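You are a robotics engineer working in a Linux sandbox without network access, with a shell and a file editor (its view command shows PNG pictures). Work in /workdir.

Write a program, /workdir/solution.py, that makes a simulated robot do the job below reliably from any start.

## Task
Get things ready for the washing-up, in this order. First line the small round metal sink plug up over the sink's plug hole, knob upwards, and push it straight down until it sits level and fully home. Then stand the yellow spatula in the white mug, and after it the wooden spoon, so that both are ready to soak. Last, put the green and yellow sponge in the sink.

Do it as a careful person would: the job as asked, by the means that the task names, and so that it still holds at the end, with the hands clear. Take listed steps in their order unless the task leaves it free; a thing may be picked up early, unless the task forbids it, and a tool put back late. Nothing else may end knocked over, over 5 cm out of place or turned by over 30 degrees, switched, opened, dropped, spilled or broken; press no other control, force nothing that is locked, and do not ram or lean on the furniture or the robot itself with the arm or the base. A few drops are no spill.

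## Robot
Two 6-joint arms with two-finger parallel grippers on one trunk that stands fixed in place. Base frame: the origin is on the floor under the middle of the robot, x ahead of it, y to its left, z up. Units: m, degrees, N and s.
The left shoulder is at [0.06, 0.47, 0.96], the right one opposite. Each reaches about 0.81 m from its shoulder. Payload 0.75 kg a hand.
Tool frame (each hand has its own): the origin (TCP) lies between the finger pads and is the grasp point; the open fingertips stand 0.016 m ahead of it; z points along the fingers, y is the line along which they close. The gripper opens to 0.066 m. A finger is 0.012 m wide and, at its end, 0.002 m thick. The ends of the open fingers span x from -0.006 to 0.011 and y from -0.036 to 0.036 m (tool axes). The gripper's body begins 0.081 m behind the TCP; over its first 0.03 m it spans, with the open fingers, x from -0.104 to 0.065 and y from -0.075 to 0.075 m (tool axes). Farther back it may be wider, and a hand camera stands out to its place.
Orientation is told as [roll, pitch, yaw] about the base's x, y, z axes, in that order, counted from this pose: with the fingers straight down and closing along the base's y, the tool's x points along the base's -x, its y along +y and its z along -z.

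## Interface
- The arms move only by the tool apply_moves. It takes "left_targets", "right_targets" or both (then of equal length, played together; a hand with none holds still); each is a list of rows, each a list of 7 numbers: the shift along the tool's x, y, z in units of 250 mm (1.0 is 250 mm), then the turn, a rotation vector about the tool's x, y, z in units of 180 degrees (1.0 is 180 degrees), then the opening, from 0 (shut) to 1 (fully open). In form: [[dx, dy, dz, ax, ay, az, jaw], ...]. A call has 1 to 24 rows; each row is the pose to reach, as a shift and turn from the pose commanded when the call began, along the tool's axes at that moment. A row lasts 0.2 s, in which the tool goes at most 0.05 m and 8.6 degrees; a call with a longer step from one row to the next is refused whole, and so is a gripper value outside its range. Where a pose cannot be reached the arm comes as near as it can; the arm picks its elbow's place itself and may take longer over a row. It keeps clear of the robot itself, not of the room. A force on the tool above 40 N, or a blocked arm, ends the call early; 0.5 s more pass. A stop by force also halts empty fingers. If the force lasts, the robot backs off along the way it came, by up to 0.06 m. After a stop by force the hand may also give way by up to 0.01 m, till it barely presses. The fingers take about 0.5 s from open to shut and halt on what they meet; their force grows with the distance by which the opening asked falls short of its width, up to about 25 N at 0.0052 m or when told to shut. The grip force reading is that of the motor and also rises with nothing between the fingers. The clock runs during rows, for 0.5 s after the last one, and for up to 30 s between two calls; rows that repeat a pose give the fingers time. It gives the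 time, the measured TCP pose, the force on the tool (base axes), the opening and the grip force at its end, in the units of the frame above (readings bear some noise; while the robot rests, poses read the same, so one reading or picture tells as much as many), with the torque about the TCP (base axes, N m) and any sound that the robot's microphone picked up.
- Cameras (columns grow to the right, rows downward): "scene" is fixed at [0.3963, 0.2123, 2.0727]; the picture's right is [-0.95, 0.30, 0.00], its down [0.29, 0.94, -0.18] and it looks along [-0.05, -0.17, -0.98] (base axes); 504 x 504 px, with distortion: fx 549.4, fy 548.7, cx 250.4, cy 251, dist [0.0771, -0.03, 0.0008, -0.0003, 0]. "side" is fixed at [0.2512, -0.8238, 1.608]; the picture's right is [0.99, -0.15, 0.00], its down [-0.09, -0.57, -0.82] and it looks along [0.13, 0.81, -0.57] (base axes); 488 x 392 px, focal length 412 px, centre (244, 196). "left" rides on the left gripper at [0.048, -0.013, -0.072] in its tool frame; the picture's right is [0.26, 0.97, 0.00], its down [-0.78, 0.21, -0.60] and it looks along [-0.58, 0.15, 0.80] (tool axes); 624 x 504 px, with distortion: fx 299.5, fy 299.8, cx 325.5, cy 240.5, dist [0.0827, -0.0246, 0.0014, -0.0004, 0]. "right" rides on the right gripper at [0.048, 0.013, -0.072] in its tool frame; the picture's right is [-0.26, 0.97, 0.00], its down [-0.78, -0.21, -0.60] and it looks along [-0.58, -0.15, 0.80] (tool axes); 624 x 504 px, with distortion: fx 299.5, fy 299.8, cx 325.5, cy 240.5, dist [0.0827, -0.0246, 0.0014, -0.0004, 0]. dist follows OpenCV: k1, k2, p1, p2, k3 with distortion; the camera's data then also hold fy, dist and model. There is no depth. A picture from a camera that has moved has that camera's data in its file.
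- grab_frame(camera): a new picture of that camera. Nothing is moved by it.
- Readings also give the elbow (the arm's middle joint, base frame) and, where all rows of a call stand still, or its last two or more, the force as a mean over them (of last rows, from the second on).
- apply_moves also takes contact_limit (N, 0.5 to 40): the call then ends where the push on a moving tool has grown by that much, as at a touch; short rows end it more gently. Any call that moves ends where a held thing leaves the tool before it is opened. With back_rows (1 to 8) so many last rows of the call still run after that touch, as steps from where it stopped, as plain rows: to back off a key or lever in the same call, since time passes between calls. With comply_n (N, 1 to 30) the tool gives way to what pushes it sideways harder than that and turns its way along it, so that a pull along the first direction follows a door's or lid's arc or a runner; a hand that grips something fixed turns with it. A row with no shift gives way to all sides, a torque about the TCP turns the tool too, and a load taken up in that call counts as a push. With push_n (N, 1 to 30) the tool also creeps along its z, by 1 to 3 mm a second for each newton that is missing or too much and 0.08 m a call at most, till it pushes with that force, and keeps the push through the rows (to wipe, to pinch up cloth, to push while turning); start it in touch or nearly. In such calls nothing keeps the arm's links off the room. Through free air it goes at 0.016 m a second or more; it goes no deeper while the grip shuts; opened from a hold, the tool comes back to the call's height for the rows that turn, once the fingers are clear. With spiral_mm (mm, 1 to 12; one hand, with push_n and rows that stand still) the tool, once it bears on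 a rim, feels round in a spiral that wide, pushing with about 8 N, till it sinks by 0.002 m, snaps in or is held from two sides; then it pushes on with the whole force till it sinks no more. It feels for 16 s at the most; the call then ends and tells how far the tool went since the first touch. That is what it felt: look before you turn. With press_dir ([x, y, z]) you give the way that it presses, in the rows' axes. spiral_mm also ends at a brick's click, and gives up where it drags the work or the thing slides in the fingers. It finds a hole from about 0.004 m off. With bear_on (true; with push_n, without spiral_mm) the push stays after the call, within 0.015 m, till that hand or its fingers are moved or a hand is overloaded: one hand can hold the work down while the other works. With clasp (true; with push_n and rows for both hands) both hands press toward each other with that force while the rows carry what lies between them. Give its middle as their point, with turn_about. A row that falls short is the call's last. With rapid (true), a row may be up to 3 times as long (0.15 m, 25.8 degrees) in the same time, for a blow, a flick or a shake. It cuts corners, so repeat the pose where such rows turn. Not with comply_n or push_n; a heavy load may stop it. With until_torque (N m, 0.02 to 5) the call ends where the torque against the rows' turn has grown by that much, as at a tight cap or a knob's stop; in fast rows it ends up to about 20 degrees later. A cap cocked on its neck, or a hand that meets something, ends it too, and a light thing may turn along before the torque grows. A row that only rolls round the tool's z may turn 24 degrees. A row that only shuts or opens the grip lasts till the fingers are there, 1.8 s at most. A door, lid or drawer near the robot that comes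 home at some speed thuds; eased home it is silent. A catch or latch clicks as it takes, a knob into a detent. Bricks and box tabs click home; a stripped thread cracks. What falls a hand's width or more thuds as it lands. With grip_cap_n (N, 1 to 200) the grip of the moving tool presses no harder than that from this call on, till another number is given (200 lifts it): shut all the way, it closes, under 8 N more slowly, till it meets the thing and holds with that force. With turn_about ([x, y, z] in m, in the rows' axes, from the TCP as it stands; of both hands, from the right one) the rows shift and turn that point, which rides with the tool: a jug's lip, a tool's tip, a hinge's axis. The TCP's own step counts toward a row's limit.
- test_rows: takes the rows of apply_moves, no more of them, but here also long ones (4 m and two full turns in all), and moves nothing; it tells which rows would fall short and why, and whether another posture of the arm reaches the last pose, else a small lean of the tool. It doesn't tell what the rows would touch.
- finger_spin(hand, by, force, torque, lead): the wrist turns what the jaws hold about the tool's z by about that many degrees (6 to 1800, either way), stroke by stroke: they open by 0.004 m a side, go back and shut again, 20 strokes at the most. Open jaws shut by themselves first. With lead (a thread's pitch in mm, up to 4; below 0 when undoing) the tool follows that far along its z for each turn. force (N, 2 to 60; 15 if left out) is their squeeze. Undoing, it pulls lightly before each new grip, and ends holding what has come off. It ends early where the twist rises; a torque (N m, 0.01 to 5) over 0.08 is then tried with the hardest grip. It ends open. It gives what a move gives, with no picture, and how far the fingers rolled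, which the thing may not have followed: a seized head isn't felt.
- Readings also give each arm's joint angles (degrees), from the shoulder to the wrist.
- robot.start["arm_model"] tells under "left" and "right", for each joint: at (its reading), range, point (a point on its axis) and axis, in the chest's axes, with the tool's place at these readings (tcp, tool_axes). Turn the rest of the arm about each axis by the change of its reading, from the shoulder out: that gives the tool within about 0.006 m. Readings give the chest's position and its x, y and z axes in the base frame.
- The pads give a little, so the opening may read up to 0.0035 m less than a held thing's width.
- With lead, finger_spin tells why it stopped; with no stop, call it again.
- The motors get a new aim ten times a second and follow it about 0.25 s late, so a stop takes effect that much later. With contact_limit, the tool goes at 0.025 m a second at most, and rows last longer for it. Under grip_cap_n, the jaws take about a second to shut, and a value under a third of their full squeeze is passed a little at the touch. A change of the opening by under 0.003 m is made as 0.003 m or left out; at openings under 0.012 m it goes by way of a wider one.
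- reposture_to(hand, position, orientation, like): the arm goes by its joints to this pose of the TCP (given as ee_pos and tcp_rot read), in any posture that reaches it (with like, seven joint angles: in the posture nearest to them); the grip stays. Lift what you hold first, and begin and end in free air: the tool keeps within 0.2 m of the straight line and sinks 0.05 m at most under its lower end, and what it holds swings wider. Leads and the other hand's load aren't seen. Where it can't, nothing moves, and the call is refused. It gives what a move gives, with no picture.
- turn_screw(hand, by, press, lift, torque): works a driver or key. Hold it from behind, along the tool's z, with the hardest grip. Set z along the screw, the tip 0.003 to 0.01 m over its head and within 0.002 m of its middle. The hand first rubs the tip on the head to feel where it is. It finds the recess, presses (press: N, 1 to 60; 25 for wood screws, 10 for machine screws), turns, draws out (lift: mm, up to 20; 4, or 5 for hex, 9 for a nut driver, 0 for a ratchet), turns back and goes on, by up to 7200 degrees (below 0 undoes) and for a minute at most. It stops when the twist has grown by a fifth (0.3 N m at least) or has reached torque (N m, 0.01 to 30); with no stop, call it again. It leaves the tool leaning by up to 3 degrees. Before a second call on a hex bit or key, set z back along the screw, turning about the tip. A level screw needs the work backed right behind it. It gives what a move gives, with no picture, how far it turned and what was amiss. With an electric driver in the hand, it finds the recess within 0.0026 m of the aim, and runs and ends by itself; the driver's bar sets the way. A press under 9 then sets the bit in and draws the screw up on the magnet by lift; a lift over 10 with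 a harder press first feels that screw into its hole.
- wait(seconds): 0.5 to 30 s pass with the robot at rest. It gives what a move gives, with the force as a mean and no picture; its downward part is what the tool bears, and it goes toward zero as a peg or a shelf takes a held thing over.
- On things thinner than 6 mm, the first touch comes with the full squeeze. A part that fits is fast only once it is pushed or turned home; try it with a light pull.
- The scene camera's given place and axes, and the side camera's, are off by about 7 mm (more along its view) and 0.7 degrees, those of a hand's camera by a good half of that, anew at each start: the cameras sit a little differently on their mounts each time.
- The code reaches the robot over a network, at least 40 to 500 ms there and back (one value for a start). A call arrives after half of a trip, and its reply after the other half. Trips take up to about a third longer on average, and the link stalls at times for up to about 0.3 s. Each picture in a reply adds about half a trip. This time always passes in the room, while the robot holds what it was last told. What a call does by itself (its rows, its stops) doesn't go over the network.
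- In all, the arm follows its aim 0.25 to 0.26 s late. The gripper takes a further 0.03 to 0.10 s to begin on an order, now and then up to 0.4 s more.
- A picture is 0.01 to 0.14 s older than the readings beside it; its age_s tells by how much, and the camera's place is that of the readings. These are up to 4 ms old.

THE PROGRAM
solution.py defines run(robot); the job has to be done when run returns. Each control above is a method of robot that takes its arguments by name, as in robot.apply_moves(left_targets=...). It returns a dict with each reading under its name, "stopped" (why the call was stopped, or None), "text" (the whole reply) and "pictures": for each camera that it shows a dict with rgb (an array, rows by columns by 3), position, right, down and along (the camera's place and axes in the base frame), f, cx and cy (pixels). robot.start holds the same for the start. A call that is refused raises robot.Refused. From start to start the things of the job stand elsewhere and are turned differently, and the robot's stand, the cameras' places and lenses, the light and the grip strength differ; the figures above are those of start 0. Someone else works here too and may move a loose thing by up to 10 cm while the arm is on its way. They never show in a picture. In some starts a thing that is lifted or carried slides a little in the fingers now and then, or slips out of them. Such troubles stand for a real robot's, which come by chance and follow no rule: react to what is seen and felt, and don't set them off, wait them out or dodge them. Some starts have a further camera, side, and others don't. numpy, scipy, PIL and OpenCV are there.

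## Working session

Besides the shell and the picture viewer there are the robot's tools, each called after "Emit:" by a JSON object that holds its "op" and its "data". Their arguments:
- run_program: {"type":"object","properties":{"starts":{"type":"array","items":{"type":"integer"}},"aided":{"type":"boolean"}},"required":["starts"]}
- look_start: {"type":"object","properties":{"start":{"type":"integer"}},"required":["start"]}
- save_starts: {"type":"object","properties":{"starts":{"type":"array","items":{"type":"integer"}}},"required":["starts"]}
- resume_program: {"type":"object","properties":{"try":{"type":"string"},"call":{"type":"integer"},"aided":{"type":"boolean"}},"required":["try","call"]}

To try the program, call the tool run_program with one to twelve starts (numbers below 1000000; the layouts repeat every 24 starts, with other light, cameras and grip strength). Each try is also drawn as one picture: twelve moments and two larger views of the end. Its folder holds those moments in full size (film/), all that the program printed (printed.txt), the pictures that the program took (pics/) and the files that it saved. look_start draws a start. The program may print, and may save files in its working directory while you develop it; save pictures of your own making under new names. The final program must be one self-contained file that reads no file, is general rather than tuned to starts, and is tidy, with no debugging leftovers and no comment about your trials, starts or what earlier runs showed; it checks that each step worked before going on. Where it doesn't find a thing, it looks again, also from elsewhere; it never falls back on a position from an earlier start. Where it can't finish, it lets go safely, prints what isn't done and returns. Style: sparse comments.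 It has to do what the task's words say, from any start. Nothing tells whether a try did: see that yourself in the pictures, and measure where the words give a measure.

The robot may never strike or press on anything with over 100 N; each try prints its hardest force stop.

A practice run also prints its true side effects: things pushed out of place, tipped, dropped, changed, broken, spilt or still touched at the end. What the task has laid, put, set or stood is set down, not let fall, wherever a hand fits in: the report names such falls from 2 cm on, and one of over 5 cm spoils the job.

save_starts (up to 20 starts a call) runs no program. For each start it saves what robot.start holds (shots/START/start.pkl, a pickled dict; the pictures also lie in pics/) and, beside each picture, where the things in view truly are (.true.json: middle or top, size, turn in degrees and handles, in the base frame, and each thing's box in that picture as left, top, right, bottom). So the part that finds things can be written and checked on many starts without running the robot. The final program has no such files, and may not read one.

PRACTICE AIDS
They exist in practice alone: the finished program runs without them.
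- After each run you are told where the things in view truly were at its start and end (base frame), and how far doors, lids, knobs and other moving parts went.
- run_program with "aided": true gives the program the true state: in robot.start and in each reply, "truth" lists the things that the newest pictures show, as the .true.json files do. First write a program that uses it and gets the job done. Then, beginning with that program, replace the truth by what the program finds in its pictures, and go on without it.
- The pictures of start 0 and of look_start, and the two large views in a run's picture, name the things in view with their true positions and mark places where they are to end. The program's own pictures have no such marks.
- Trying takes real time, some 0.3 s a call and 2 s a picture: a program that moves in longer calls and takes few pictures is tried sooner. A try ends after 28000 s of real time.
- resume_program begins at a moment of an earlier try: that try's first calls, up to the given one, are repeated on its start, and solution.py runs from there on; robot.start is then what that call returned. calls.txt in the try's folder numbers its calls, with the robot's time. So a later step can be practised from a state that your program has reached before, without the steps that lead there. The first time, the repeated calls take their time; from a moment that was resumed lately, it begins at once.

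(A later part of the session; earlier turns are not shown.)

```bash
cd /workdir && cat src/e_steps.py
```

```text
# ---------------------------------------------------------------- the job

TIP = np.array([0.0034, 0, 0.016])
PAD = np.array([0.0027, 0, 0.009])
KNOB = 0.022 * UP
CORNERS = np.array(list(product((0.0455, -0.0455), (0.0305, -0.0305), (0,))))
TRIES = 7
# Where along it a utensil is best held, and its tip's offset and its lean in the mug, away from the hand.
STANCE = {SPATULA: (0.14, 0.011, rad(9)), SPOON: (0.17, -0.008, rad(-10))}
# The least and the greatest opening with each thing between the fingers.
WIDTHS = {PLUG: (0.014, 0.024), SPATULA: (0.006, 0.019), SPOON: (0.006, 0.016), SPONGE: (0.003, 0.03)}


class Grasp:
    """The tool's pose in the axes of a lying thing, and the thing's pose in the tool's once it is held."""

    def __init__(self, cost, p, R, opening, way, middle, axes):
        self.cost, self.p, self.R, self.opening, self.way = cost, p, R, opening, way
        self.held = R.T @ (middle - p), R.T @ axes

    def pose(self, foot, angle, back=0.0):
        return foot + rz(angle) @ (self.p + back * self.way), rz(angle) @ self.R


def handle_grasps(thing):
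    for step, tilt, skew, opening, flip in product(range(-5, 9), range(24, -33, -8), (0, 7, -7, 14, -14),
                                                   (0.036, 0.027), (0, np.pi)):
        along = STANCE[thing][0] + 0.012 * step
        if along < thing.length - 0.035:
            spot = (thing.length / 2 - along) * heading(0)
            R, axes = aim(rad(skew), rad(tilt)) @ rz(flip), rz(rad(skew))
            gap = 0.005 * abs(np.sin(rad(tilt))) + 0.002 * (thing is SPOON)
            cost = 0.6 * abs(step) + abs(tilt - 22) / 10 + abs(skew) / 5 + (opening < 0.03) + 2 * flip + 2 * (tilt < 0)
            yield Grasp(cost, spot + gap * UP - R @ TIP, R, opening, UP, spot - axes @ spot + thing.height * UP, axes)


def leaning_grasps():
    """Grasps of the plug's knob with the hand leaning any way."""
    for tilt, yaw, roll in product((8, 18, 28, 38), range(0, 360, 20), range(0, 360, 30)):
        R = aim(rad(yaw), rad(tilt)) @ rz(rad(roll))
        if abs(R[2, 1]) < 0.28:
            yield Grasp(tilt / 10 + 6 * abs(R[2, 1]), KNOB - R @ PAD, R, 0.044, -R[:, 2], np.zeros(3), np.eye(3))


def corner_grasps(angle):
    """The sponge is as wide as the open hand, so it is pinched at a corner, rather a near one."""
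    for corner, tilt in product(CORNERS, (20, 12, 28, 4)):
        inward = unit(-np.sign(corner))
        R, spot = aim(bearing(inward), rad(tilt)), corner + 0.022 * inward
        yield Grasp(abs(tilt - 20) / 8 + (rz(angle) @ corner)[0] / 0.01, spot + 0.008 * UP - R @ TIP, R, OPEN, UP,
                    0.016 * UP, np.eye(3))


def upright(thing, held, tip, side, lean):
    """The tool's pose that has a utensil head down, leaning toward the heading side."""
    x = -np.cos(lean) * UP - np.sin(lean) * heading(side)
    z = np.sin(lean) * UP - np.cos(lean) * heading(side)
    R = np.c_[x, cross(z, x), z] @ held[1].T
    return tip - x * thing.length / 2 - R @ held[0], R


class Job(Work):
    def __init__(self, robot):
        super().__init__(robot)
        self.leaning = None
        self.failed = []

    # ---- picking up

    def choose(self, arm, thing, grasps, usable=bool):
        """The cheapest usable grasp, where a lack of room and a like one's failure cost too; or None."""
        best, least = None, np.inf
        for grasp in sorted(grasps, key=lambda g: g.cost):
            if grasp.cost >= least:
                break
            p, R = grasp.pose(*self.places[thing])
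            q, over = arm.solve(p, R), arm.solve(*grasp.pose(*self.places[thing], 0.065))
            spare = min(arm.spare(q), arm.spare(over))
            if spare < 0.01:
                continue
            fingers, rest = body(arm, q, grasp.opening)
            rest = np.vstack([rest, body(arm, over, grasp.opening)[1]])
            room = min(self.room.beside(fingers, (thing,)) + 0.012, self.room.beside(rest, (thing,)),
                       self.room.above(rest) - 0.008)
            if thing in STANCE:
                swung = thing.balls(p + R @ grasp.held[0], R @ grasp.held[1])
                room = min(room, self.room.beside(swung, (thing,)) + 0.018)
            failures = sum(t is thing and norm(turn_of(E.T @ grasp.R)) < rad(10) for t, E in self.failed)
            cost = grasp.cost + max(0, 0.02 - room) / 0.003 + max(0, 0.3 - spare) / 0.3 + 1.5 * failures
            if cost < least and room > -0.004 and usable(grasp):
                best, least = grasp, cost
        return best

    def approach(self, arm, thing, grasp, height):
        """Goes to a pose over a grasp, at this height if there is room for that, else lower."""
        clearance = self.gauge(arm)

        def merit(height):
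            q = arm.solve(*grasp.pose(*self.places[thing], height))
            return min(clearance(q), 0.03) + 0.1 * height - (arm.spare(q) < 0.01)

        height = max(np.linspace(min(height, 0.065), height, 9), key=merit)
        self.travel(arm, *grasp.pose(*self.places[thing], height))

    def take(self, arm, thing, grasp, heights):
        """Closes in on a thing, looking anew at each height, and shuts the fingers on it."""
        arm.grip(grasp.opening)
        for height in heights:
            far, old = height == heights[0], self.places[thing]
            if far:
                self.approach(arm, thing, grasp, height)
            elif arm.go(*grasp.pose(*old, height), 0.7, 0.003):
                return False
            view = self.look(arm, far and old[0][2] > TOP - 0.05)
            if not self.confirm(thing, view, 0.003 if thing is PLUG else 0.001):
                self.spot(thing, view, old[0])
                return False
        p, R = grasp.pose(*self.places[thing])
        stop = arm.go(*grasp.pose(*self.places[thing], heights[-1] / 3), 0.6, 0.002) or arm.lower(p, R, 0.001)
        least, most = WIDTHS[thing]
        if stop or not least < arm.grip(0) < most:
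            arm.grip(grasp.opening)
            arm.shift(0.07 * rz(self.places[thing][1]) @ grasp.way, 0.6)
            return False
        arm.thing, arm.held, arm.taken = thing, grasp.held, (p, R)
        return True

    def pick(self, arm, thing, grasp, heights):
        if grasp is None:
            raise Trouble("there is no room to take hold of the " + thing.name)
        if not self.take(arm, thing, grasp, heights):
            self.failed.append((thing, grasp.R))
            return False
        self.room.loose.pop(thing)
        if thing is SPONGE:
            self.draw_off_rim(arm)
        arm.shift(0.045 * UP, 0.5)
        return arm.holds()

    def leeway(self, arm, p, R):
        """How much room the open hand has behind its fingers at a pose."""
        q = arm.solve(p, R)
        rest = body(arm, q, OPEN)[1]
        return min(self.room.above(rest), self.room.beside(rest), 0.04) if arm.spare(q) > 0.1 else -1.0

    # ---- the plug

    def seat_axes(self, arm, level):
        """The tool's axes that have the plug level over the hole."""
        return rz(bearing(self.room.hole - arm.shoulder) - bearing(level[2])) @ level.T

    def knob_grasps(self, arm):
        """Grasps of the knob, rather upright ones, with which the arm reaches over the hole."""
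        cost = 0
        for tilt in range(12, 48, 3):
            R = self.seat_axes(arm, aim(0, rad(tilt)).T)
            q = arm.solve(self.room.hole + KNOB - R @ PAD, R)
            if q[2] > rad(52) and q[4] > rad(21):
                for yaw in range(-105, 121, 15):
                    R = aim(bearing(self.places[PLUG][0] - arm.shoulder) + rad(yaw), rad(tilt))
                    yield Grasp(cost + abs(yaw) / 20, KNOB - R @ PAD, R, 0.056, -R[:, 2], np.zeros(3), np.eye(3))
                cost += 0.6

    def plug_offset(self, view, hole, near, span):
        """The hole's place by its flange, and the plug's offset from it if the plug is seen."""
        fine, _, fits, _ = HOLE.refine(view, hole, 0, 0.002)
        if fits > 0.4:
            hole = fine
        score, p = PLUG.match(view, at(near, hole[2]), span)
        return hole, p - hole if score > 0.2 else None

    def seat(self, arm):
        hole, level = self.room.hole, arm.held[1]
        ahead, R = heading(bearing(hole - arm.shoulder)), self.seat_axes(arm, level)
        way = [hole + 0.05 * UP + 0.08 * R[:, 1] - 0.03 * ahead]
        if arm.pose()[0][2] > TOP:
            way.insert(0, at(hole + [-0.085, 0.07, 0], TOP + 0.03))
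        for foot in way:
            self.travel(arm, foot - R @ arm.held[0], R, 0.005)
            if not arm.holds():
                return False
        view = self.look(arm, False)
        score, p, _ = HOLE.search(view, Grid(hole - 0.08, hole + 0.08, 0.0015), FLOOR)
        if score > HOLE.least and norm(p - hole) < 0.02:
            hole = HOLE.refine(view, p, 0, 0.004)[0]
        p = PLUG.match(view, view.tool_p + view.tool_R @ arm.held[0], 0.008)[1]
        arm.held = view.tool_R.T @ (PLUG.refine(view, p, 0, 0.003)[0] - view.tool_p), level
        goal, creep = hole - R @ arm.held[0] + 0.0005 * ahead, 0.001 * ahead
        arm.go(goal + 0.035 * UP, R, 0.7)
        for count in range(4):
            if count:
                arm.go(goal + 0.009 * UP, R, 0.4, 0.005)
            arm.lower(goal, R, 0.002)
            if not arm.holds():
                return False
            view = self.look(arm, False)
            hole, off = self.plug_offset(view, hole, view.tool_p + view.tool_R @ arm.held[0], 0.007)
            if off is None or norm(off + creep) < 0.0026:
                break
            goal = at(view.tool_p - 0.7 * (off + creep), goal[2])
        arm.press()
        arm.grip(0.04)
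        self.note(PLUG, hole, 0.0)
        arm.shift(-0.07 * R[:, 2], 0.6)
        arm.grip(0.056)
        return True

    def fetch(self, arm):
        """Brings the plug out of a tight place onto the open floor of the sink."""
        grasp, foot = self.choose(arm, PLUG, leaning_grasps()), self.room.hole + [-0.06, 0.04, 0]
        if self.pick(arm, PLUG, grasp, (0.14, 0.06)):
            turns = rad(np.arange(-160, 181, 20))
            angle = max(turns, key=lambda a: self.leeway(arm, *grasp.pose(foot, a)) - abs(a) / 200)
            arm.taken = grasp.pose(foot, angle)
            self.put_back(arm)
            self.note(PLUG, foot, 0.0)

    def plug(self):
        arm, near = self.right, False
        self.calibrate(arm, 4)
        for count in range(TRIES):
            if not near:
                self.find(PLUG, arm)
            grasp, heights = self.choose(arm, PLUG, self.knob_grasps(arm)), (0.06,) if near else (0.14, 0.06)
            near = False
            if grasp is None:
                self.fetch(arm)
            elif self.pick(arm, PLUG, grasp, heights) and self.seat(arm):
                hole = self.places[PLUG][0]
                hole, off = self.plug_offset(self.look(arm, False), hole, hole, 0.05)
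                if off is not None:
                    self.note(PLUG, hole + off, 0.0)
                    if norm(off) < 0.0035 + 0.0004 * count:
                        return
                    near = True
        raise Trouble("the plug is not home")

    # ---- the utensils

    def stages(self, thing, held, side):
        """The tool's poses over the mug, inside its rim and on its bottom."""
        _, off, lean = STANCE[thing]
        tip = self.places[MUG][0] + off * heading(side)
        return [upright(thing, held, tip + (z - TOP) * UP, side, a)
                for z, a in ((RIM + 0.03, 0), (RIM - 0.035, 0), (BOTTOM - 0.002, lean))]

    def postures(self, thing, held, side):
        poses = self.stages(thing, held, side)
        p, R = poses[-1]
        return [self.left.solve(*pose) for pose in poses + [(p - 0.07 * R[:, 2], R)]]

    def side_for(self, thing, held):
        """The heading along which the hand has most room to come to the mug, or None."""
        arm, rated = self.left, []
        ahead = bearing(self.places[MUG][0] - arm.shoulder)
        for yaw in (25, 35, 45, 60, 75, -25, -35, -50):
            side = ahead + rad(yaw)
            postures = self.postures(thing, held, side)
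            balls = np.vstack([np.vstack(body(arm, q, 0.04)) for q in postures])
            room = min(self.room.above(balls), self.room.beside(balls, (thing,)))
            if room > 0.006 and min(map(arm.spare, postures)) > 0.03:
                askew = abs(wrap(side - self.leaning)) if thing is SPOON and self.leaning is not None else 0
                rated.append((abs(yaw - 30) / 40 + max(0, 0.025 - room) / 0.008 + askew, side))
        return min(rated)[1] if rated else None

    def watch(self, side, coming=()):
        """Brings the right camera to where it has the mug and what is above it in view, across the heading side."""
        target = at(self.places[MUG][0], 1.05)
        best = np.degrees(side - bearing(target - self.right.shoulder)) + 68
        sights = sorted(product(np.arange(0.31, 0.6, 0.03), (60, 66), range(-20, 41, 10), (-90, 90)),
                        key=lambda s: s[0] / 0.05 + s[1] / 12 + abs(s[2] - best) / 12)
        pose = next(self.vantages(self.right, target, sights, 56, coming), None)
        if pose is None:
            raise Trouble("there is no place from which to watch the mug")
        self.right.grip(OPEN)
        self.travel(self.right, *pose[:2])

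    def mask_mug(self, view):
        mug = self.places[MUG][0]
        wall = circles(mug, [(0.042, 0, 0), (0.042, 0.095, 0)])[0]
        view.hide(wall[(wall - mug) @ at(view.p - mug, 0) > 0])
        return view

    def insert(self, thing, again=True):
        arm = self.left
        self.spot(MUG, self.overview(), self.places[MUG][0])
        side = self.side_for(thing, arm.held)
        if side is None:
            return False
        self.travel(arm, *self.stages(thing, arm.held, side)[0])
        if not arm.holds():
            return False
        self.look(arm)
        self.watch(side, self.postures(thing, arm.held, side))
        for stage, tries in enumerate((5, 3, 3)):
            for count in range(tries):
                if stage or count:
                    arm.go(*self.stages(thing, arm.held, side)[stage], 0.4, 0.002 if stage < 2 else None)
                view = self.look(self.right)
                if not arm.holds():
                    return False
                if stage == 0 and not self.confirm(MUG, view, 0.004):
                    old = self.places[MUG][0]
                    if not self.spot(MUG, view, old) or norm(self.places[MUG][0] - old) > 0.02:
                        self.park(self.right)
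                        return again and self.insert(thing, False)
                p, R = arm.pose()
                middle, axes, score = thing.in_air(self.mask_mug(view), p + R @ arm.held[0], R @ arm.held[1],
                                                   p + R @ TIP, 0.0 if stage else 0.044)
                if score < 0.15:
                    if stage == 0:
                        return False
                    break
                arm.held = R.T @ (middle - p), R.T @ axes
                goal, E = self.stages(thing, arm.held, side)[stage]
                off = thing.axis(middle, axes, 0.0) - thing.axis(goal + E @ arm.held[0], E @ arm.held[1], 0.0)
                near = off[2] < 0.005 if stage == 2 else norm(off[:2]) < 0.004
                if near and norm(turn_of(E @ R.T)) < rad(6):
                    break
        arm.grip(0.045)
        self.forget(thing)
        arm.shift(-0.07 * arm.pose()[1][:, 2], 0.5)
        return True

    def stands(self, thing, views):
        mug = self.places[MUG][0]
        middle, axes, score = thing.in_mug([self.mask_mug(view) for view in views], mug)
        if score < 0.45:
            return False
        self.room.loose[thing] = np.array([[x, y, r + 0.008, z - 0.015, z + 0.015]
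                                           for x, y, z, r in thing.balls(middle, axes) if z > RIM])
        if thing is SPATULA:
            self.leaning = bearing(thing.axis(middle, axes, 0.12) - mug)
        return True

    def landed_in_mug(self, thing):
        """A second look at the mug, with the left hand out of the way."""
        self.room.loose[thing] = np.array([[*self.places[MUG][0][:2], 0.08, RIM, TOP + thing.length]])
        self.park(self.left)
        self.find(MUG, self.left)
        self.watch(0.0)
        self.forget(thing)
        return self.stands(thing, [self.look(self.right), self.overview()])

    def handy_place(self, thing, grasp):
        """The tool's pose that lays a utensil where it is easy to take, or None."""
        for yaw, x, y in product((-60, -90, -30, 0, 30, 90), (-0.27, -0.3, -0.22), (0.35, 0.25, 0.45, 0.15)):
            foot = at(self.room.hole + [x, y, 0], TOP)
            p, R = grasp.pose(foot, rad(yaw))
            q, balls = self.left.solve(p, R), thing.balls(foot, rz(rad(yaw)))
            if (self.left.spare(q) > 0.15 and self.room.on_top(balls[:, :3] - [0.015, 0, 0]).all()
                    and self.room.beside(np.vstack([balls, *body(self.left, q, 0.04)]), (thing,)) > 0.025):
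                return p, R
        return None

    def stand(self, thing):
        arm, heights = self.left, (0.12, 0.036)
        self.park(self.right)
        self.calibrate(arm, 3)
        for _ in range(TRIES):
            self.park(self.right)
            self.find(thing, arm)
            self.find(MUG, arm)
            grasp = self.choose(arm, thing, handle_grasps(thing), lambda g: self.side_for(thing, g.held) is not None)
            if grasp is None:
                grasp = self.choose(arm, thing, handle_grasps(thing), lambda g: self.handy_place(thing, g))
                if self.pick(arm, thing, grasp, heights):
                    arm.taken = self.handy_place(thing, grasp) or arm.taken
            elif self.pick(arm, thing, grasp, heights):
                if self.insert(thing):
                    arm.grip(OPEN)
                    if self.stands(thing, [self.look(self.right), self.look(arm), self.overview()]):
                        return
                by_mug = norm((arm.pose()[0] - self.places[MUG][0])[:2]) < 0.16
                if by_mug and not arm.holds() and self.landed_in_mug(thing):
                    return
            self.put_back(arm)
        raise Trouble("the " + thing.name + " does not stand in the mug")

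    # ---- the sponge

    def draw_off_rim(self, arm):
        """Foam can catch under the sink's rim, and comes free only sideways."""
        foot, angle = self.places[SPONGE]
        corners = foot + CORNERS @ rz(angle).T - self.room.hole
        inside = np.c_[corners[:, 0] + 0.258, 0.206 - np.abs(corners[:, 1])]
        front, side = inside[inside.min(1).argmax()]
        if min(front, side) > 0 and foot[2] > TOP - 0.05:
            away = -heading(0) if front < side else np.sign(foot[1] - self.room.hole[1]) * heading(np.pi / 2)
            step = (0.036 + min(front, side, 0.025)) * away
            p, R = arm.pose()
            for shift in (0.007 * UP, 0.007 * UP + step, 0.025 * UP + 0.3 * step):
                arm.go(p + shift, R, 0.4)

    def spot_in_sink(self, arm, held):
        """The tool's pose that sets the sponge on the sink's floor, clear of the plug and the walls."""
        rated = []
        for x, y, yaw in product((-0.115, -0.1, -0.085, -0.07), (-0.08, -0.055, -0.03, 0.03, 0.055, 0.08),
                                 (0, 25, -25, 50, -50, 75, -75)):
            foot = at(self.room.hole + [x, y, 0], FLOOR)
            R = rz(bearing(foot - arm.shoulder) + rad(yaw) - bearing(held[1][2])) @ held[1].T
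            p = foot + 0.016 * UP - R @ held[0]
            if np.hypot(x, y) > 0.108:
                rated.append((self.leeway(arm, p, R) - abs(yaw) / 5000, p, R))
        room, p, R = max(rated, key=lambda r: r[0])
        return (p, R) if room > 0.005 else None

    def lay(self, arm):
        pose = self.spot_in_sink(arm, arm.held)
        if pose is None:
            self.put_back(arm)
            return False
        p, R = pose
        self.travel(arm, p + 0.04 * UP, R)
        if arm.holds():
            arm.lower(p, R, 0)
        if not arm.holds():
            return False
        arm.grip(OPEN)
        self.note(SPONGE, at(p + R @ arm.held[0], FLOOR), bearing(R @ arm.held[1][:, 0]))
        arm.go(p + 0.1 * UP, R, 0.6)
        self.park(arm)
        return True

    def sponge(self):
        arm, laid = self.right, False
        self.park(self.left)
        for _ in range(TRIES + 1):
            self.find(SPONGE, arm)
            foot, angle = self.places[SPONGE]
            grasp = self.choose(arm, SPONGE, corner_grasps(angle), lambda g: self.spot_in_sink(arm, g.held))
            if foot[2] < TOP - 0.05 and (laid or grasp is None or norm(foot - self.room.hole) < 0.09):
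                return
            laid = self.pick(arm, SPONGE, grasp, (0.13, 0.07, 0.036)) and self.lay(arm)
        raise Trouble("the sponge is not in the sink")

    # ---- giving up

    def put_back(self, arm):
        if arm.holds():
            p, R = arm.taken
            self.travel(arm, p + 0.04 * UP, R)
            arm.go(p, R, 0.4)
            arm.grip(min(OPEN, arm.read("width") + 0.025))
            arm.shift(-0.08 * R[:, 2], 0.6)

    def leave(self):
        for arm in (self.right, self.left):
            try:
                self.put_back(arm)
                self.park(arm)
            except (Trouble, self.robot.Refused) as trouble:
                print("The", arm.hand, "arm stays where it is:", trouble)


def run(robot):
    job = Job(robot)
    steps = [("plug in the plug hole", job.plug), ("spatula in the mug", lambda: job.stand(SPATULA)),
             ("wooden spoon in the mug", lambda: job.stand(SPOON)), ("sponge in the sink", job.sponge)]
    try:
        job.begin()
        while steps:
            steps[0][1]()
            steps.pop(0)
    except (Trouble, robot.Refused) as trouble:
        print("Stopped:", trouble)
    job.leave()
    print("Not done: " + ", ".join(name for name, _ in steps) if steps else "All done.")
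```

```bash
cd /workdir && cat src/c_room.py src/d_job.py src/dev.py; cat mk.sh sm.sh
```

```text
# ---------------------------------------------------------------- keeping clear of the room

# Balls (x, y, z, radius) that cover the shut finger on the tool's +y side, and the rest of the hand.
FINGER_BALLS = np.array([[3, 1, 9, 6], [2, 6, -4, 11], [0, 9, -20, 14], [10, 15, -42, 13], [-14, 15, -42, 13],
                         [10, 20, -62, 14], [-18, 20, -62, 14]]) / 1000
HAND_BALLS = np.array([[x, y, -88, 20] for x in (-17, 6) for y in (-58, -30, 0, 30, 58)]
                      + [[52, -11, -86, 20], [52, 11, -86, 20], [35, 0, -115, 22], [-55, 0, -125, 25],
                         [-95, -12, -118, 36], [-95, 12, -118, 36], [-8, 0, -135, 40], [-8, 0, -190, 46]]) / 1000
# The tap and the kettle as upright posts (x, y from the plug hole, radius, foot, top).
FITTINGS = np.array([[0.02, 0, 0.02, 1.11, 1.22], [0.06, 0, 0.03, 1.19, 1.28], [0.13, 0, 0.05, 1.19, 1.28],
                     [0.2, 0, 0.06, 0.9, 1.24], [0.047, 0.476, 0.092, 0.9, 0.96], [0.047, 0.476, 0.078, 0.9, 1.16],
                     [0.047, 0.375, 0.032, 0.9, 1.15], [-0.05, 0.423, 0.02, 0.9, 0.96]])


class Room:
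    def __init__(self, hole):
        self.hole = hole
        self.loose = {}

    def inset(self, P):
        """How far points lie inside the sink's walls, seen from above."""
        x, y = P[..., 0] - self.hole[0], P[..., 1] - self.hole[1]
        return np.minimum(np.minimum(x + 0.205, 0.135 - x), 0.154 - np.abs(y))

    def on_top(self, P):
        d = P - self.hole
        return (d[..., 0] > -0.35) & (d[..., 1] < 0.62) & (self.inset(P) < 0)

    def exposure(self, P):
        """Grows with the length of a way that a load goes high, or near the worktop's open edges."""
        inward = np.minimum(P[:, 0] - self.hole[0] + 0.35, self.hole[1] + 0.62 - P[:, 1])
        height = np.maximum(P[:, 2] - TOP, 0)
        return (0.01 + 0.05 * height + 1 / (1 + np.exp(inward / (0.008 + 0.1 * height)))).sum()

    def above(self, balls):
        """Clearance from the worktop, the sink and the wall cupboards."""
        P, r = balls[:, :3], balls[:, 3]
        inset, z = self.inset(P), P[:, 2]
        d = np.where(inset > 0, np.minimum(np.hypot(inset, np.maximum(z - TOP, 0)), z - FLOOR), z - TOP)
        cupboard = np.maximum(self.hole[0] - 0.1 - P[:, 0], 1.38 - z)
        return (np.minimum(d, cupboard) - r).min()

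    def beside(self, balls, but=()):
        """Clearance from what stands on the worktop."""
        posts = np.vstack([FITTINGS + np.r_[self.hole[:2], 0, 0, 0]]
                          + [posts for thing, posts in self.loose.items() if thing not in but])
        out = norm(balls[:, None, :2] - posts[:, :2], axis=-1) - posts[:, 2]
        over = np.maximum(balls[:, None, 2] - posts[:, 4], posts[:, 3] - balls[:, None, 2])
        d = np.hypot(np.maximum(out, 0), np.maximum(over, 0)) + np.minimum(np.maximum(out, over), 0)
        return (d - balls[:, None, 3]).min()


def placed(balls, p, R):
    return np.c_[p + balls[:, :3] @ R.T, balls[:, 3]]


def body(arm, q, width):
    """The balls of the fingers, and those of the hand and the forearm."""
    p, R = arm.pose(q)
    elbow, wrist = arm.chain(q)[3][2:4]
    finger = FINGER_BALLS + [0, width / 2, 0, 0]
    forearm = np.c_[elbow + (wrist - elbow) * np.linspace(0, 1, 8)[:, None], np.full(8, 0.035)]
    return placed(np.vstack([finger, finger * [1, -1, 1, 1]]), p, R), np.vstack([placed(HAND_BALLS, p, R), forearm])


# ---------------------------------------------------------------- looking and moving about

# Ways to leave a pose or to come to it: so far up, and so far back toward the shoulder.
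RETREATS = [(0, 0), (0.06, 0), (0.06, 0.036), (0.01, 0.07), (0.13, 0), (0.07, 0.1), (0.13, 0.08), (0.21, 0),
            (0.13, 0.16), (0.21, 0.125), (0.025, 0), (0.025, -0.05), (0.07, -0.06), (0.13, -0.07)]
# Where a hand's camera is pointed to search the worktop and the sink (x and y from the plug hole).
SWEEP = [(-0.22, 0.3, TOP), (-0.22, 0.5, TOP), (-0.28, 0.1, TOP), (-0.28, -0.12, TOP), (-0.05, 0, FLOOR)]


class Work:
    """Looking for things and moving among them."""

    def __init__(self, robot):
        self.robot = robot
        self.shared = {"reading": robot.start}
        self.left, self.right = Arm(robot, "left", self.shared), Arm(robot, "right", self.shared)
        self.places = {}
        self.room = None
        self.tone = None

    def other(self, arm):
        return self.right if arm is self.left else self.left

    def gauge(self, arm, but=(), coming=()):
        """A function that gives the clearance of the arm and its load, also from the other's coming postures."""
        width, other = arm.read("width"), self.other(arm)
        others = np.vstack([np.vstack(body(other, q, other.read("width")) + (other.load(q),))
                            for q in (other.q, *coming)])

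        def clearance(q):
            balls = np.vstack(body(arm, q, width) + (arm.load(q),))
            apart = (norm(balls[:, None, :3] - others[:, :3], axis=-1) - balls[:, 3:] - others[:, 3]).min()
            return min(self.room.above(balls), self.room.beside(balls, but), apart - 0.02)

        return clearance

    def ways(self, arm, p, R):
        """Paths of joint angles to a pose: the shorter first, or with a load the less exposed."""
        q0 = arm.q
        p0, R0 = arm.pose(q0)
        starts, ends, offset = [], [], arm.error(q0)[:3]
        for up, back in RETREATS:
            a, b = (P + up * UP - back * unit(at(P - arm.shoulder, 0)) for P in (p0, p))
            starts.append((up + abs(back), [q0] + (arm.line(a, R0, (p0, R0)) if up else [])))
            ends.append((up + abs(back), [arm.solve(b, R)] + (arm.line(p, R, (b, R)) if up else [])))
        rated = []
        for (first, start), (last, end) in product(starts, ends):
            path = start + arm.arc(end[0], start[-1]) + end[1:]
            if (min(map(arm.spare, path)) > min(0, arm.spare(q0)) - 0.01
                    and np.abs(np.diff(path, axis=0)).max() < rad(25)):
                cost = first + last
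                if arm.thing:
                    poses = [arm.chain(q)[:2] for q in path]
                    cost = self.room.exposure(np.array([P + E @ arm.held[0] + offset for P, E in poses]))
                rated.append((cost, path))
        return [path for _, path in sorted(rated, key=lambda r: r[0])]

    def route(self, arm, p, R):
        """The first way to a pose with enough room, else the roomiest, and by how much it falls short."""
        clearance = self.gauge(arm)
        enough = 0.03 if arm.fixes else 0.055
        ends = clearance(arm.q) - 0.003, clearance(arm.solve(p, R)) - 0.003
        best = None, -1.0
        for path in self.ways(arm, p, R):
            gone = np.cumsum(np.r_[0, norm(np.diff([arm.chain(q)[0] for q in path], axis=0), axis=1)])
            need = np.minimum(enough, np.minimum(ends[0] + 0.25 * gone, ends[1] + 0.25 * (gone[-1] - gone)))
            margin = 0.0
            for q, n in zip(path, need):
                margin = min(margin, clearance(q) - n)
                if margin < best[1] + 0.002:
                    break
            if margin > best[1] + 0.002:
                best = path[1:], margin
            if best[1] > -0.002:
                break
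        return best

    def travel(self, arm, p, R, tol=None):
        """Goes to a pose round what stands in the way; ends early if the load is lost."""
        laden = arm.holds()
        for _ in range(3):
            path, margin = self.route(arm, p, R)
            if margin < -0.026:
                break
            stop = arm.follow(path) or (tol and arm.settle(p, R, tol))
            if not stop or laden != arm.holds():
                return
        raise Trouble("no clear way for the " + arm.hand + " arm")

    def park(self, arm):
        p, R = np.array([0.24, 0.52 * arm.side, 1.12]), aim(0)
        if norm(arm.pose()[0] - p) < 0.03:
            return
        if self.room:
            self.travel(arm, p, R)
        else:
            arm.follow(arm.arc(arm.solve(p, R)))

    def vantages(self, arm, target, sights, off=22, coming=()):
        """Free poses from which the hand's camera has the target so many degrees off the fingers' direction."""
        clearance = self.gauge(arm, coming=coming)
        for distance, tilt, yaw, roll in sights:
            sight = aim(bearing(target - arm.shoulder) + rad(yaw), rad(tilt)) @ rz(rad(roll))
            R = sight @ ry(rad(off))
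            p = target - distance * sight[:, 2] - R @ [0.048, 0, -0.072]
            q = arm.solve(p, R)
            if arm.spare(q) > 0.1 and clearance(q) > (0.03 if arm.fixes else 0.06):
                yield p, R, q

    def overview(self):
        view = View(self.robot.grab_frame(camera="scene")["pictures"]["scene"])
        view.tone = self.tone
        for arm in (self.left, self.right):
            for ball in np.vstack(body(arm, arm.q, arm.read("width"))):
                u, v = view.project(ball[:3])
                cv2.circle(view.free, (int(u), int(v)), int(ball[3] * view.K[0, 0] / norm(ball[:3] - view.p)), 0, -1)
        return view

    def stone(self):
        return Grid(self.room.hole + [-0.33, 0.21, 0], self.room.hole + [0.1, 0.6, 0], 0.002)

    def look(self, arm, fix=True):
        view = arm.look(fix)
        if arm.tone is None:
            arm.tone = stone_tone(view, self.stone())
        view.tone = self.tone if arm.tone is None else arm.tone
        return view

    def begin(self):
        for arm in (self.left, self.right):
            arm.look(False)
            self.park(arm)
            arm.look(False)
        for _ in range(3):
            self.left.call("wait", seconds=0.5)
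            scene = self.shared["scene"] = self.overview()
            score, p, _ = HOLE.search(scene, Grid((0.35, -0.6), (0.9, 0.25), 0.002), FLOOR)
            if score > HOLE.least:
                break
        else:
            raise Trouble("the plug hole is not to be seen")
        self.room = Room(HOLE.refine(scene, p, 0, 0.0002)[0])
        self.tone = scene.tone = stone_tone(scene, self.stone())
        if self.tone is None:
            raise Trouble("the worktop is not to be seen")
        for thing in (MUG, SPONGE, SPATULA, SPOON, PLUG):
            self.spot(thing, scene)

    def calibrate(self, arm, count):
        """Learns the errors of the arm's readings from views of the open worktop."""
        target = at(self.room.hole + [-0.24, 0.3 if arm is self.right else 0.42, 0], TOP)
        tried = []
        for _ in range(count + 3):
            sights = product((0.27, 0.34), (37, 22, 52, 67), (0, 35, -35, 70, -70), (0,))
            poses = [v for v in self.vantages(arm, target, sights) if all(norm(v[2] - q) > 0.1 for q in tried)]
            if len(arm.fixes) >= count or not poses:
                break
            p, R, q = max(poses, key=lambda v: arm.doubt(v[2]).trace()) if arm.fixes else poses[0]
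            tried.append(q)
            self.travel(arm, p, R)
            self.look(arm)
        if len(arm.fixes) < 2:
            raise Trouble("the " + arm.hand + " camera can't be tied to the scene")

    def note(self, thing, p, angle):
        self.places[thing] = p, angle
        if thing is MUG:
            handle = [[*(p + r * heading(angle))[:2], 0.012, TOP, TOP + 0.085] for r in (0.05, 0.066)]
            posts = [[p[0], p[1], 0.041, TOP, RIM]] + handle
        elif thing is PLUG:
            posts = [[p[0], p[1], 0.034, p[2], p[2] + 0.01], [p[0], p[1], 0.01, p[2], p[2] + 0.028]]
        else:
            top = p[2] + thing.height + thing.thick + 0.003
            posts = [[x, y, r, p[2], top] for x, y, _, r in thing.balls(p, rz(angle))]
        self.room.loose[thing] = np.array(posts)

    def forget(self, thing):
        self.places.pop(thing, None)
        self.room.loose.pop(thing, None)

    def spot(self, thing, view, near=None):
        """Looks for a thing in one view, round a place or anywhere on the worktop and in the sink."""
        hole, span = self.room.hole, thing.length / 2 + 0.02
        if near is None:
            grid = Grid(hole + [-0.36 - span, -0.55, 0], hole + [0.25, 0.62 + span, 0], thing.step)
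        else:
            grid = Grid(near - 0.14 - span, near + 0.14 + span, thing.step)
        P, found = grid.points(0), []
        close = np.ones(grid.shape, bool) if near is None else norm(P - at(near, 0), axis=-1) < 0.14
        if thing is PLUG:
            close &= norm(P - at(hole, 0), axis=-1) > 0.015
        if thing is SPONGE and SPATULA in self.room.loose and SPATULA not in self.places:
            view.hide(np.vstack([circles(at(post, post[4]), [(post[2] + 0.01, 0, 0)])[0]
                                 for post in np.r_[self.room.loose[SPATULA], self.room.loose[MUG][:1]]]))
        if thing in (PLUG, SPONGE) and MUG in self.places:
            close &= norm(P - at(self.places[MUG][0], 0), axis=-1) > 0.065
        opening = self.room.inset(P + (view.p - P) * (TOP - FLOOR) / (view.p[2] - FLOOR)) > -0.01
        for z, allowed in ((TOP, self.room.on_top(P)), (FLOOR, opening & (self.room.inset(P) > 0.01))):
            if (allowed & close).any() and (near is None or abs(near[2] - z) < 0.05):
                found.append(thing.search(view, grid, z, allowed & close))
        score, p, angle = max(found, key=lambda f: f[0], default=(0, None, None))
        if score < thing.least:
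            return False
        fine, turned, fits, seen = thing.refine(view, p, angle, 0.0002)
        if seen < 0.7:
            return False
        if norm(fine - p) < 0.012 and fits > 0.3:
            p, angle = fine, turned
        self.note(thing, p, handle_side(view, p) if thing is MUG else angle)
        return True

    def confirm(self, thing, view, slack=0.001):
        """Measures a thing anew where it was last seen; part of it may be hidden."""
        old, angle = self.places[thing]
        span = thing.length / 2 + 0.045
        grid = Grid(old - span, old + span, 0.002)
        score, p, angle = thing.search(view, grid, old[2], norm(grid.points(old[2]) - old, axis=-1) < 0.02, angle)
        fine, angle, fits, seen = thing.refine(view, p, angle, slack)
        if score < 0.85 * thing.least * max(seen, 0.6) or fits < 0.3 or norm(fine - p) > 0.012:
            return False
        self.note(thing, fine if isinstance(thing, Round) else at(fine, old[2]), angle)
        return True

    def find(self, thing, arm):
        """Looks for a thing from above, then with the arms out of the way, then with a hand's camera."""
        for parked in (False, True):
            if parked:
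                self.park(self.other(arm))
                self.park(arm)
            scene = self.overview()
            if thing in self.places and self.spot(thing, scene, self.places[thing][0]):
                return
            if parked and self.spot(thing, scene):
                return
        eye = self.other(arm) if arm.holds() else arm
        eye.grip(OPEN)
        for x, y, z in SWEEP:
            target = at(self.room.hole + [x, y, 0], z)
            pose = next(self.vantages(eye, target, product((0.34, 0.4), (37, 52, 67), (0, 30, -30), (0,))), None)
            if pose:
                self.travel(eye, *pose[:2])
                if self.spot(thing, self.look(eye)):
                    return
        raise Trouble("the " + thing.name + " is not to be seen")

# ---- dev hooks
import sys, pickle as _pk, os as _os, time as _time
np.set_printoptions(precision=4, suppress=True, linewidth=200)
_LOG=open('log.txt','w'); _VIEWS=[]; _W=[]
def log(*a): print(*a,file=_LOG,flush=True)
def keep(tag,v):
    d=dict(v.__dict__); d.pop('grey',None); d['free']=np.packbits(d['free']>0.5); d['tag']=tag; d['rgb']=cv2.imencode('.png',v.rgb)[1]
    _pk.dump(d,open(f'view_{len(_VIEWS):03d}.pkl','wb')); _VIEWS.append(tag); return len(_VIEWS)-1
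def _truth(r):
    for t in r.get('truth') or []:
        if t['name'] in ('kitchen sink plug hole','plug','spatula','wooden spoon','sponge','mug'):
            k=(tuple(t.get('centre',t.get('top'))),t.get('yaw'),t.get('tilt'))
            if _TR.get(t['name'])!=k: _TR[t['name']]=k; log('      TRUE',t['name'],*k)
_TR={}
_look=Work.look
def _look2(self,arm,*a,**k):
    p0,R0=arm.pose(); f0=arm.fixes; v=_look(self,arm,*a,**k); v.fixed=arm.fixes is not f0; v.q=arm.q; v.other=self.other(arm).pose(); v.held=(self.left.held,self.right.held); v.places={t.name:p for t,p in self.places.items()}; v.width=arm.read('width'); v.truth=dict(_TR)
    log('  view',keep(arm.hand,v),arm.hand,'t',self.shared['reading']['time'],'' if arm.mounted else 'UNMOUNTED','fixed',v.fixed,'tcp',v.tool_p,'innov',np.round((v.tool_p-p0)*1000,1),np.round(np.degrees(turn_of(v.tool_R@R0.T)),1)); return v
Work.look=_look2
_ov=Work.overview
def _ov2(self):
    if not _W:
        _W.append(self); g=self.robot.grab_frame
        def g2(**k): r=g(**k); _truth(r); return r
        try: self.robot.grab_frame=g2
        except Exception: pass
    v=_ov(self); v.places={t.name:p for t,p in self.places.items()}; v.truth=dict(_TR); log('  view',keep('scene',v),'scene'); return v
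Work.overview=_ov2
_follow=Arm.follow
_MV=[]
def _follow2(self,path,*a,**k):
    path=list(path); q0=self.q; s=_follow(self,path,*a,**k); _MV.append(dict(hand=self.hand,q0=q0,goal=path[-1],n=len(path),q=self.q,F=self.read('contact_force'),T=self.read('ft_torque'),stop=s,t=self.shared['reading']['time'],shoulder=self.shoulder)); _pk.dump(_MV,open('mv.pkl','wb')); p,R=self.chain(path[-1])[:2]; p1,R1=self.chain(self.q)[:2]
    log('    mv',self.hand[0],self.shared['reading']['time'],'n',len(path),'to',np.round(self.pose()[0],4),'err',np.round((p1-p)*1000,1),'%.1f'%np.degrees(norm(turn_of(R1@R.T))),'q',np.degrees(self.q).round().astype(int),'F',np.round(self.read('contact_force')).astype(int),'w',self.read('width'),s or '')
    return s
Arm.follow=_follow2
_call=Arm.call
def _call2(self,name,**a):
    r=_call(self,name,**a)
    for l in r.get('text','').split('\n'):
        if not l.startswith(('time','left','right','chest','truth','stops so far','(the force','force is')) and l.strip(): log('      |',l[:200])
    if sys._getframe(2).f_code.co_name=='press': log('      pressF',self.read('contact_force'))
    if r.get('stopped'): log('  STOP',self.hand,r['time'],r['stopped'])
    return r
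Arm.call=_call2
def _wrap(cls,name,fmt):
    f=getattr(cls,name)
    def g(self,*a,**k):
        r=f(self,*a,**k); t=fmt(self,a,r)
        if t: log('  ',name,t)
        return r
    setattr(cls,name,g)
_deg=lambda a:'%.0f'%np.degrees(a) if a is not None else None
for _c in (Round,Plug,Long):
    _wrap(_c,'search',lambda s,a,r:'%s %.2f %s %s'%(s.name,r[0],r[1],_deg(r[2])))
for _c in (Round,Long):
    _wrap(_c,'refine',lambda s,a,r:'%s %s %s fits %.2f seen %.2f'%(s.name,r[0],_deg(r[1]),r[2],r[3]))
_wrap(Long,'in_air',lambda s,a,r:'%s %.2f tip %s up %s moved %s %.1f'%(s.name,r[2],s.axis(r[0],r[1],0.),-r[1][:,0],np.round(a[2].T@(r[0]-a[1])*1000,1),np.degrees(turn_of(a[2].T@r[1])[1])))
_wrap(Long,'in_mug',lambda s,a,r:'%s %.2f tip %s lean %.0f toward %.0f'%(s.name,r[2],np.round((s.axis(r[0],r[1],0.)-a[1])*1000),np.degrees(np.arccos(-r[1][2,0])),np.degrees(bearing(-r[1][:,0]))))
_wrap(Arm,'grip',lambda s,a,r:'%s %s -> %s force %s'%(s.hand,a,r,s.read('grip_force')) if a[0]<0.06 else '')
_wrap(Arm,'press',lambda s,a,r:'PUSH at %s'%s.pose()[0])
_wrap(Job,'choose',lambda s,a,r:r and '%s cost %.1f p %s tilt %.0f yaw %.0f open %s'%(a[1].name,r.cost,r.p,np.degrees(np.arccos(-r.R[2,2])),np.degrees(bearing(r.R[:,1])-np.pi/2),r.opening))
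_wrap(Job,'plug_offset',lambda s,a,r:'%s %s'%(r[0],None if r[1] is None else np.round(r[1]*1000,1)))
_wrap(Plug,'match',lambda s,a,r:'%.2f %s span %s'%(r[0],r[1],a[2]) if a[2]!=0.008 else '')
_wrap(Work,'route',lambda s,a,r:'%s margin %.3f'%(a[0].hand,r[1]))
for _n in ('pick','seat','insert','stands','confirm','spot'):
    _wrap(Job,_n,lambda s,a,r:'=> %s'%r if r else '=> FAILED')

import atexit as _ae
_run=run
def run(robot):
    t=_time.process_time(); _run(robot); log('cpu',_time.process_time()-t)
#!/bin/bash
cat src/a_core.py src/b_see.py src/c_room.py src/d_job.py src/e_steps.py "$@" > solution.py; python3 -m py_compile solution.py
#!/bin/bash
# key events of a run
grep -n -E "STOP|  (pick|seat|insert|stands|choose|grip) |confirm => FAILED|\| |plug_offset" runs/$1/log.txt | grep -v -E "grip (left|right) \(0\.0[2-5]" | cut -c1-${2:-130}
```

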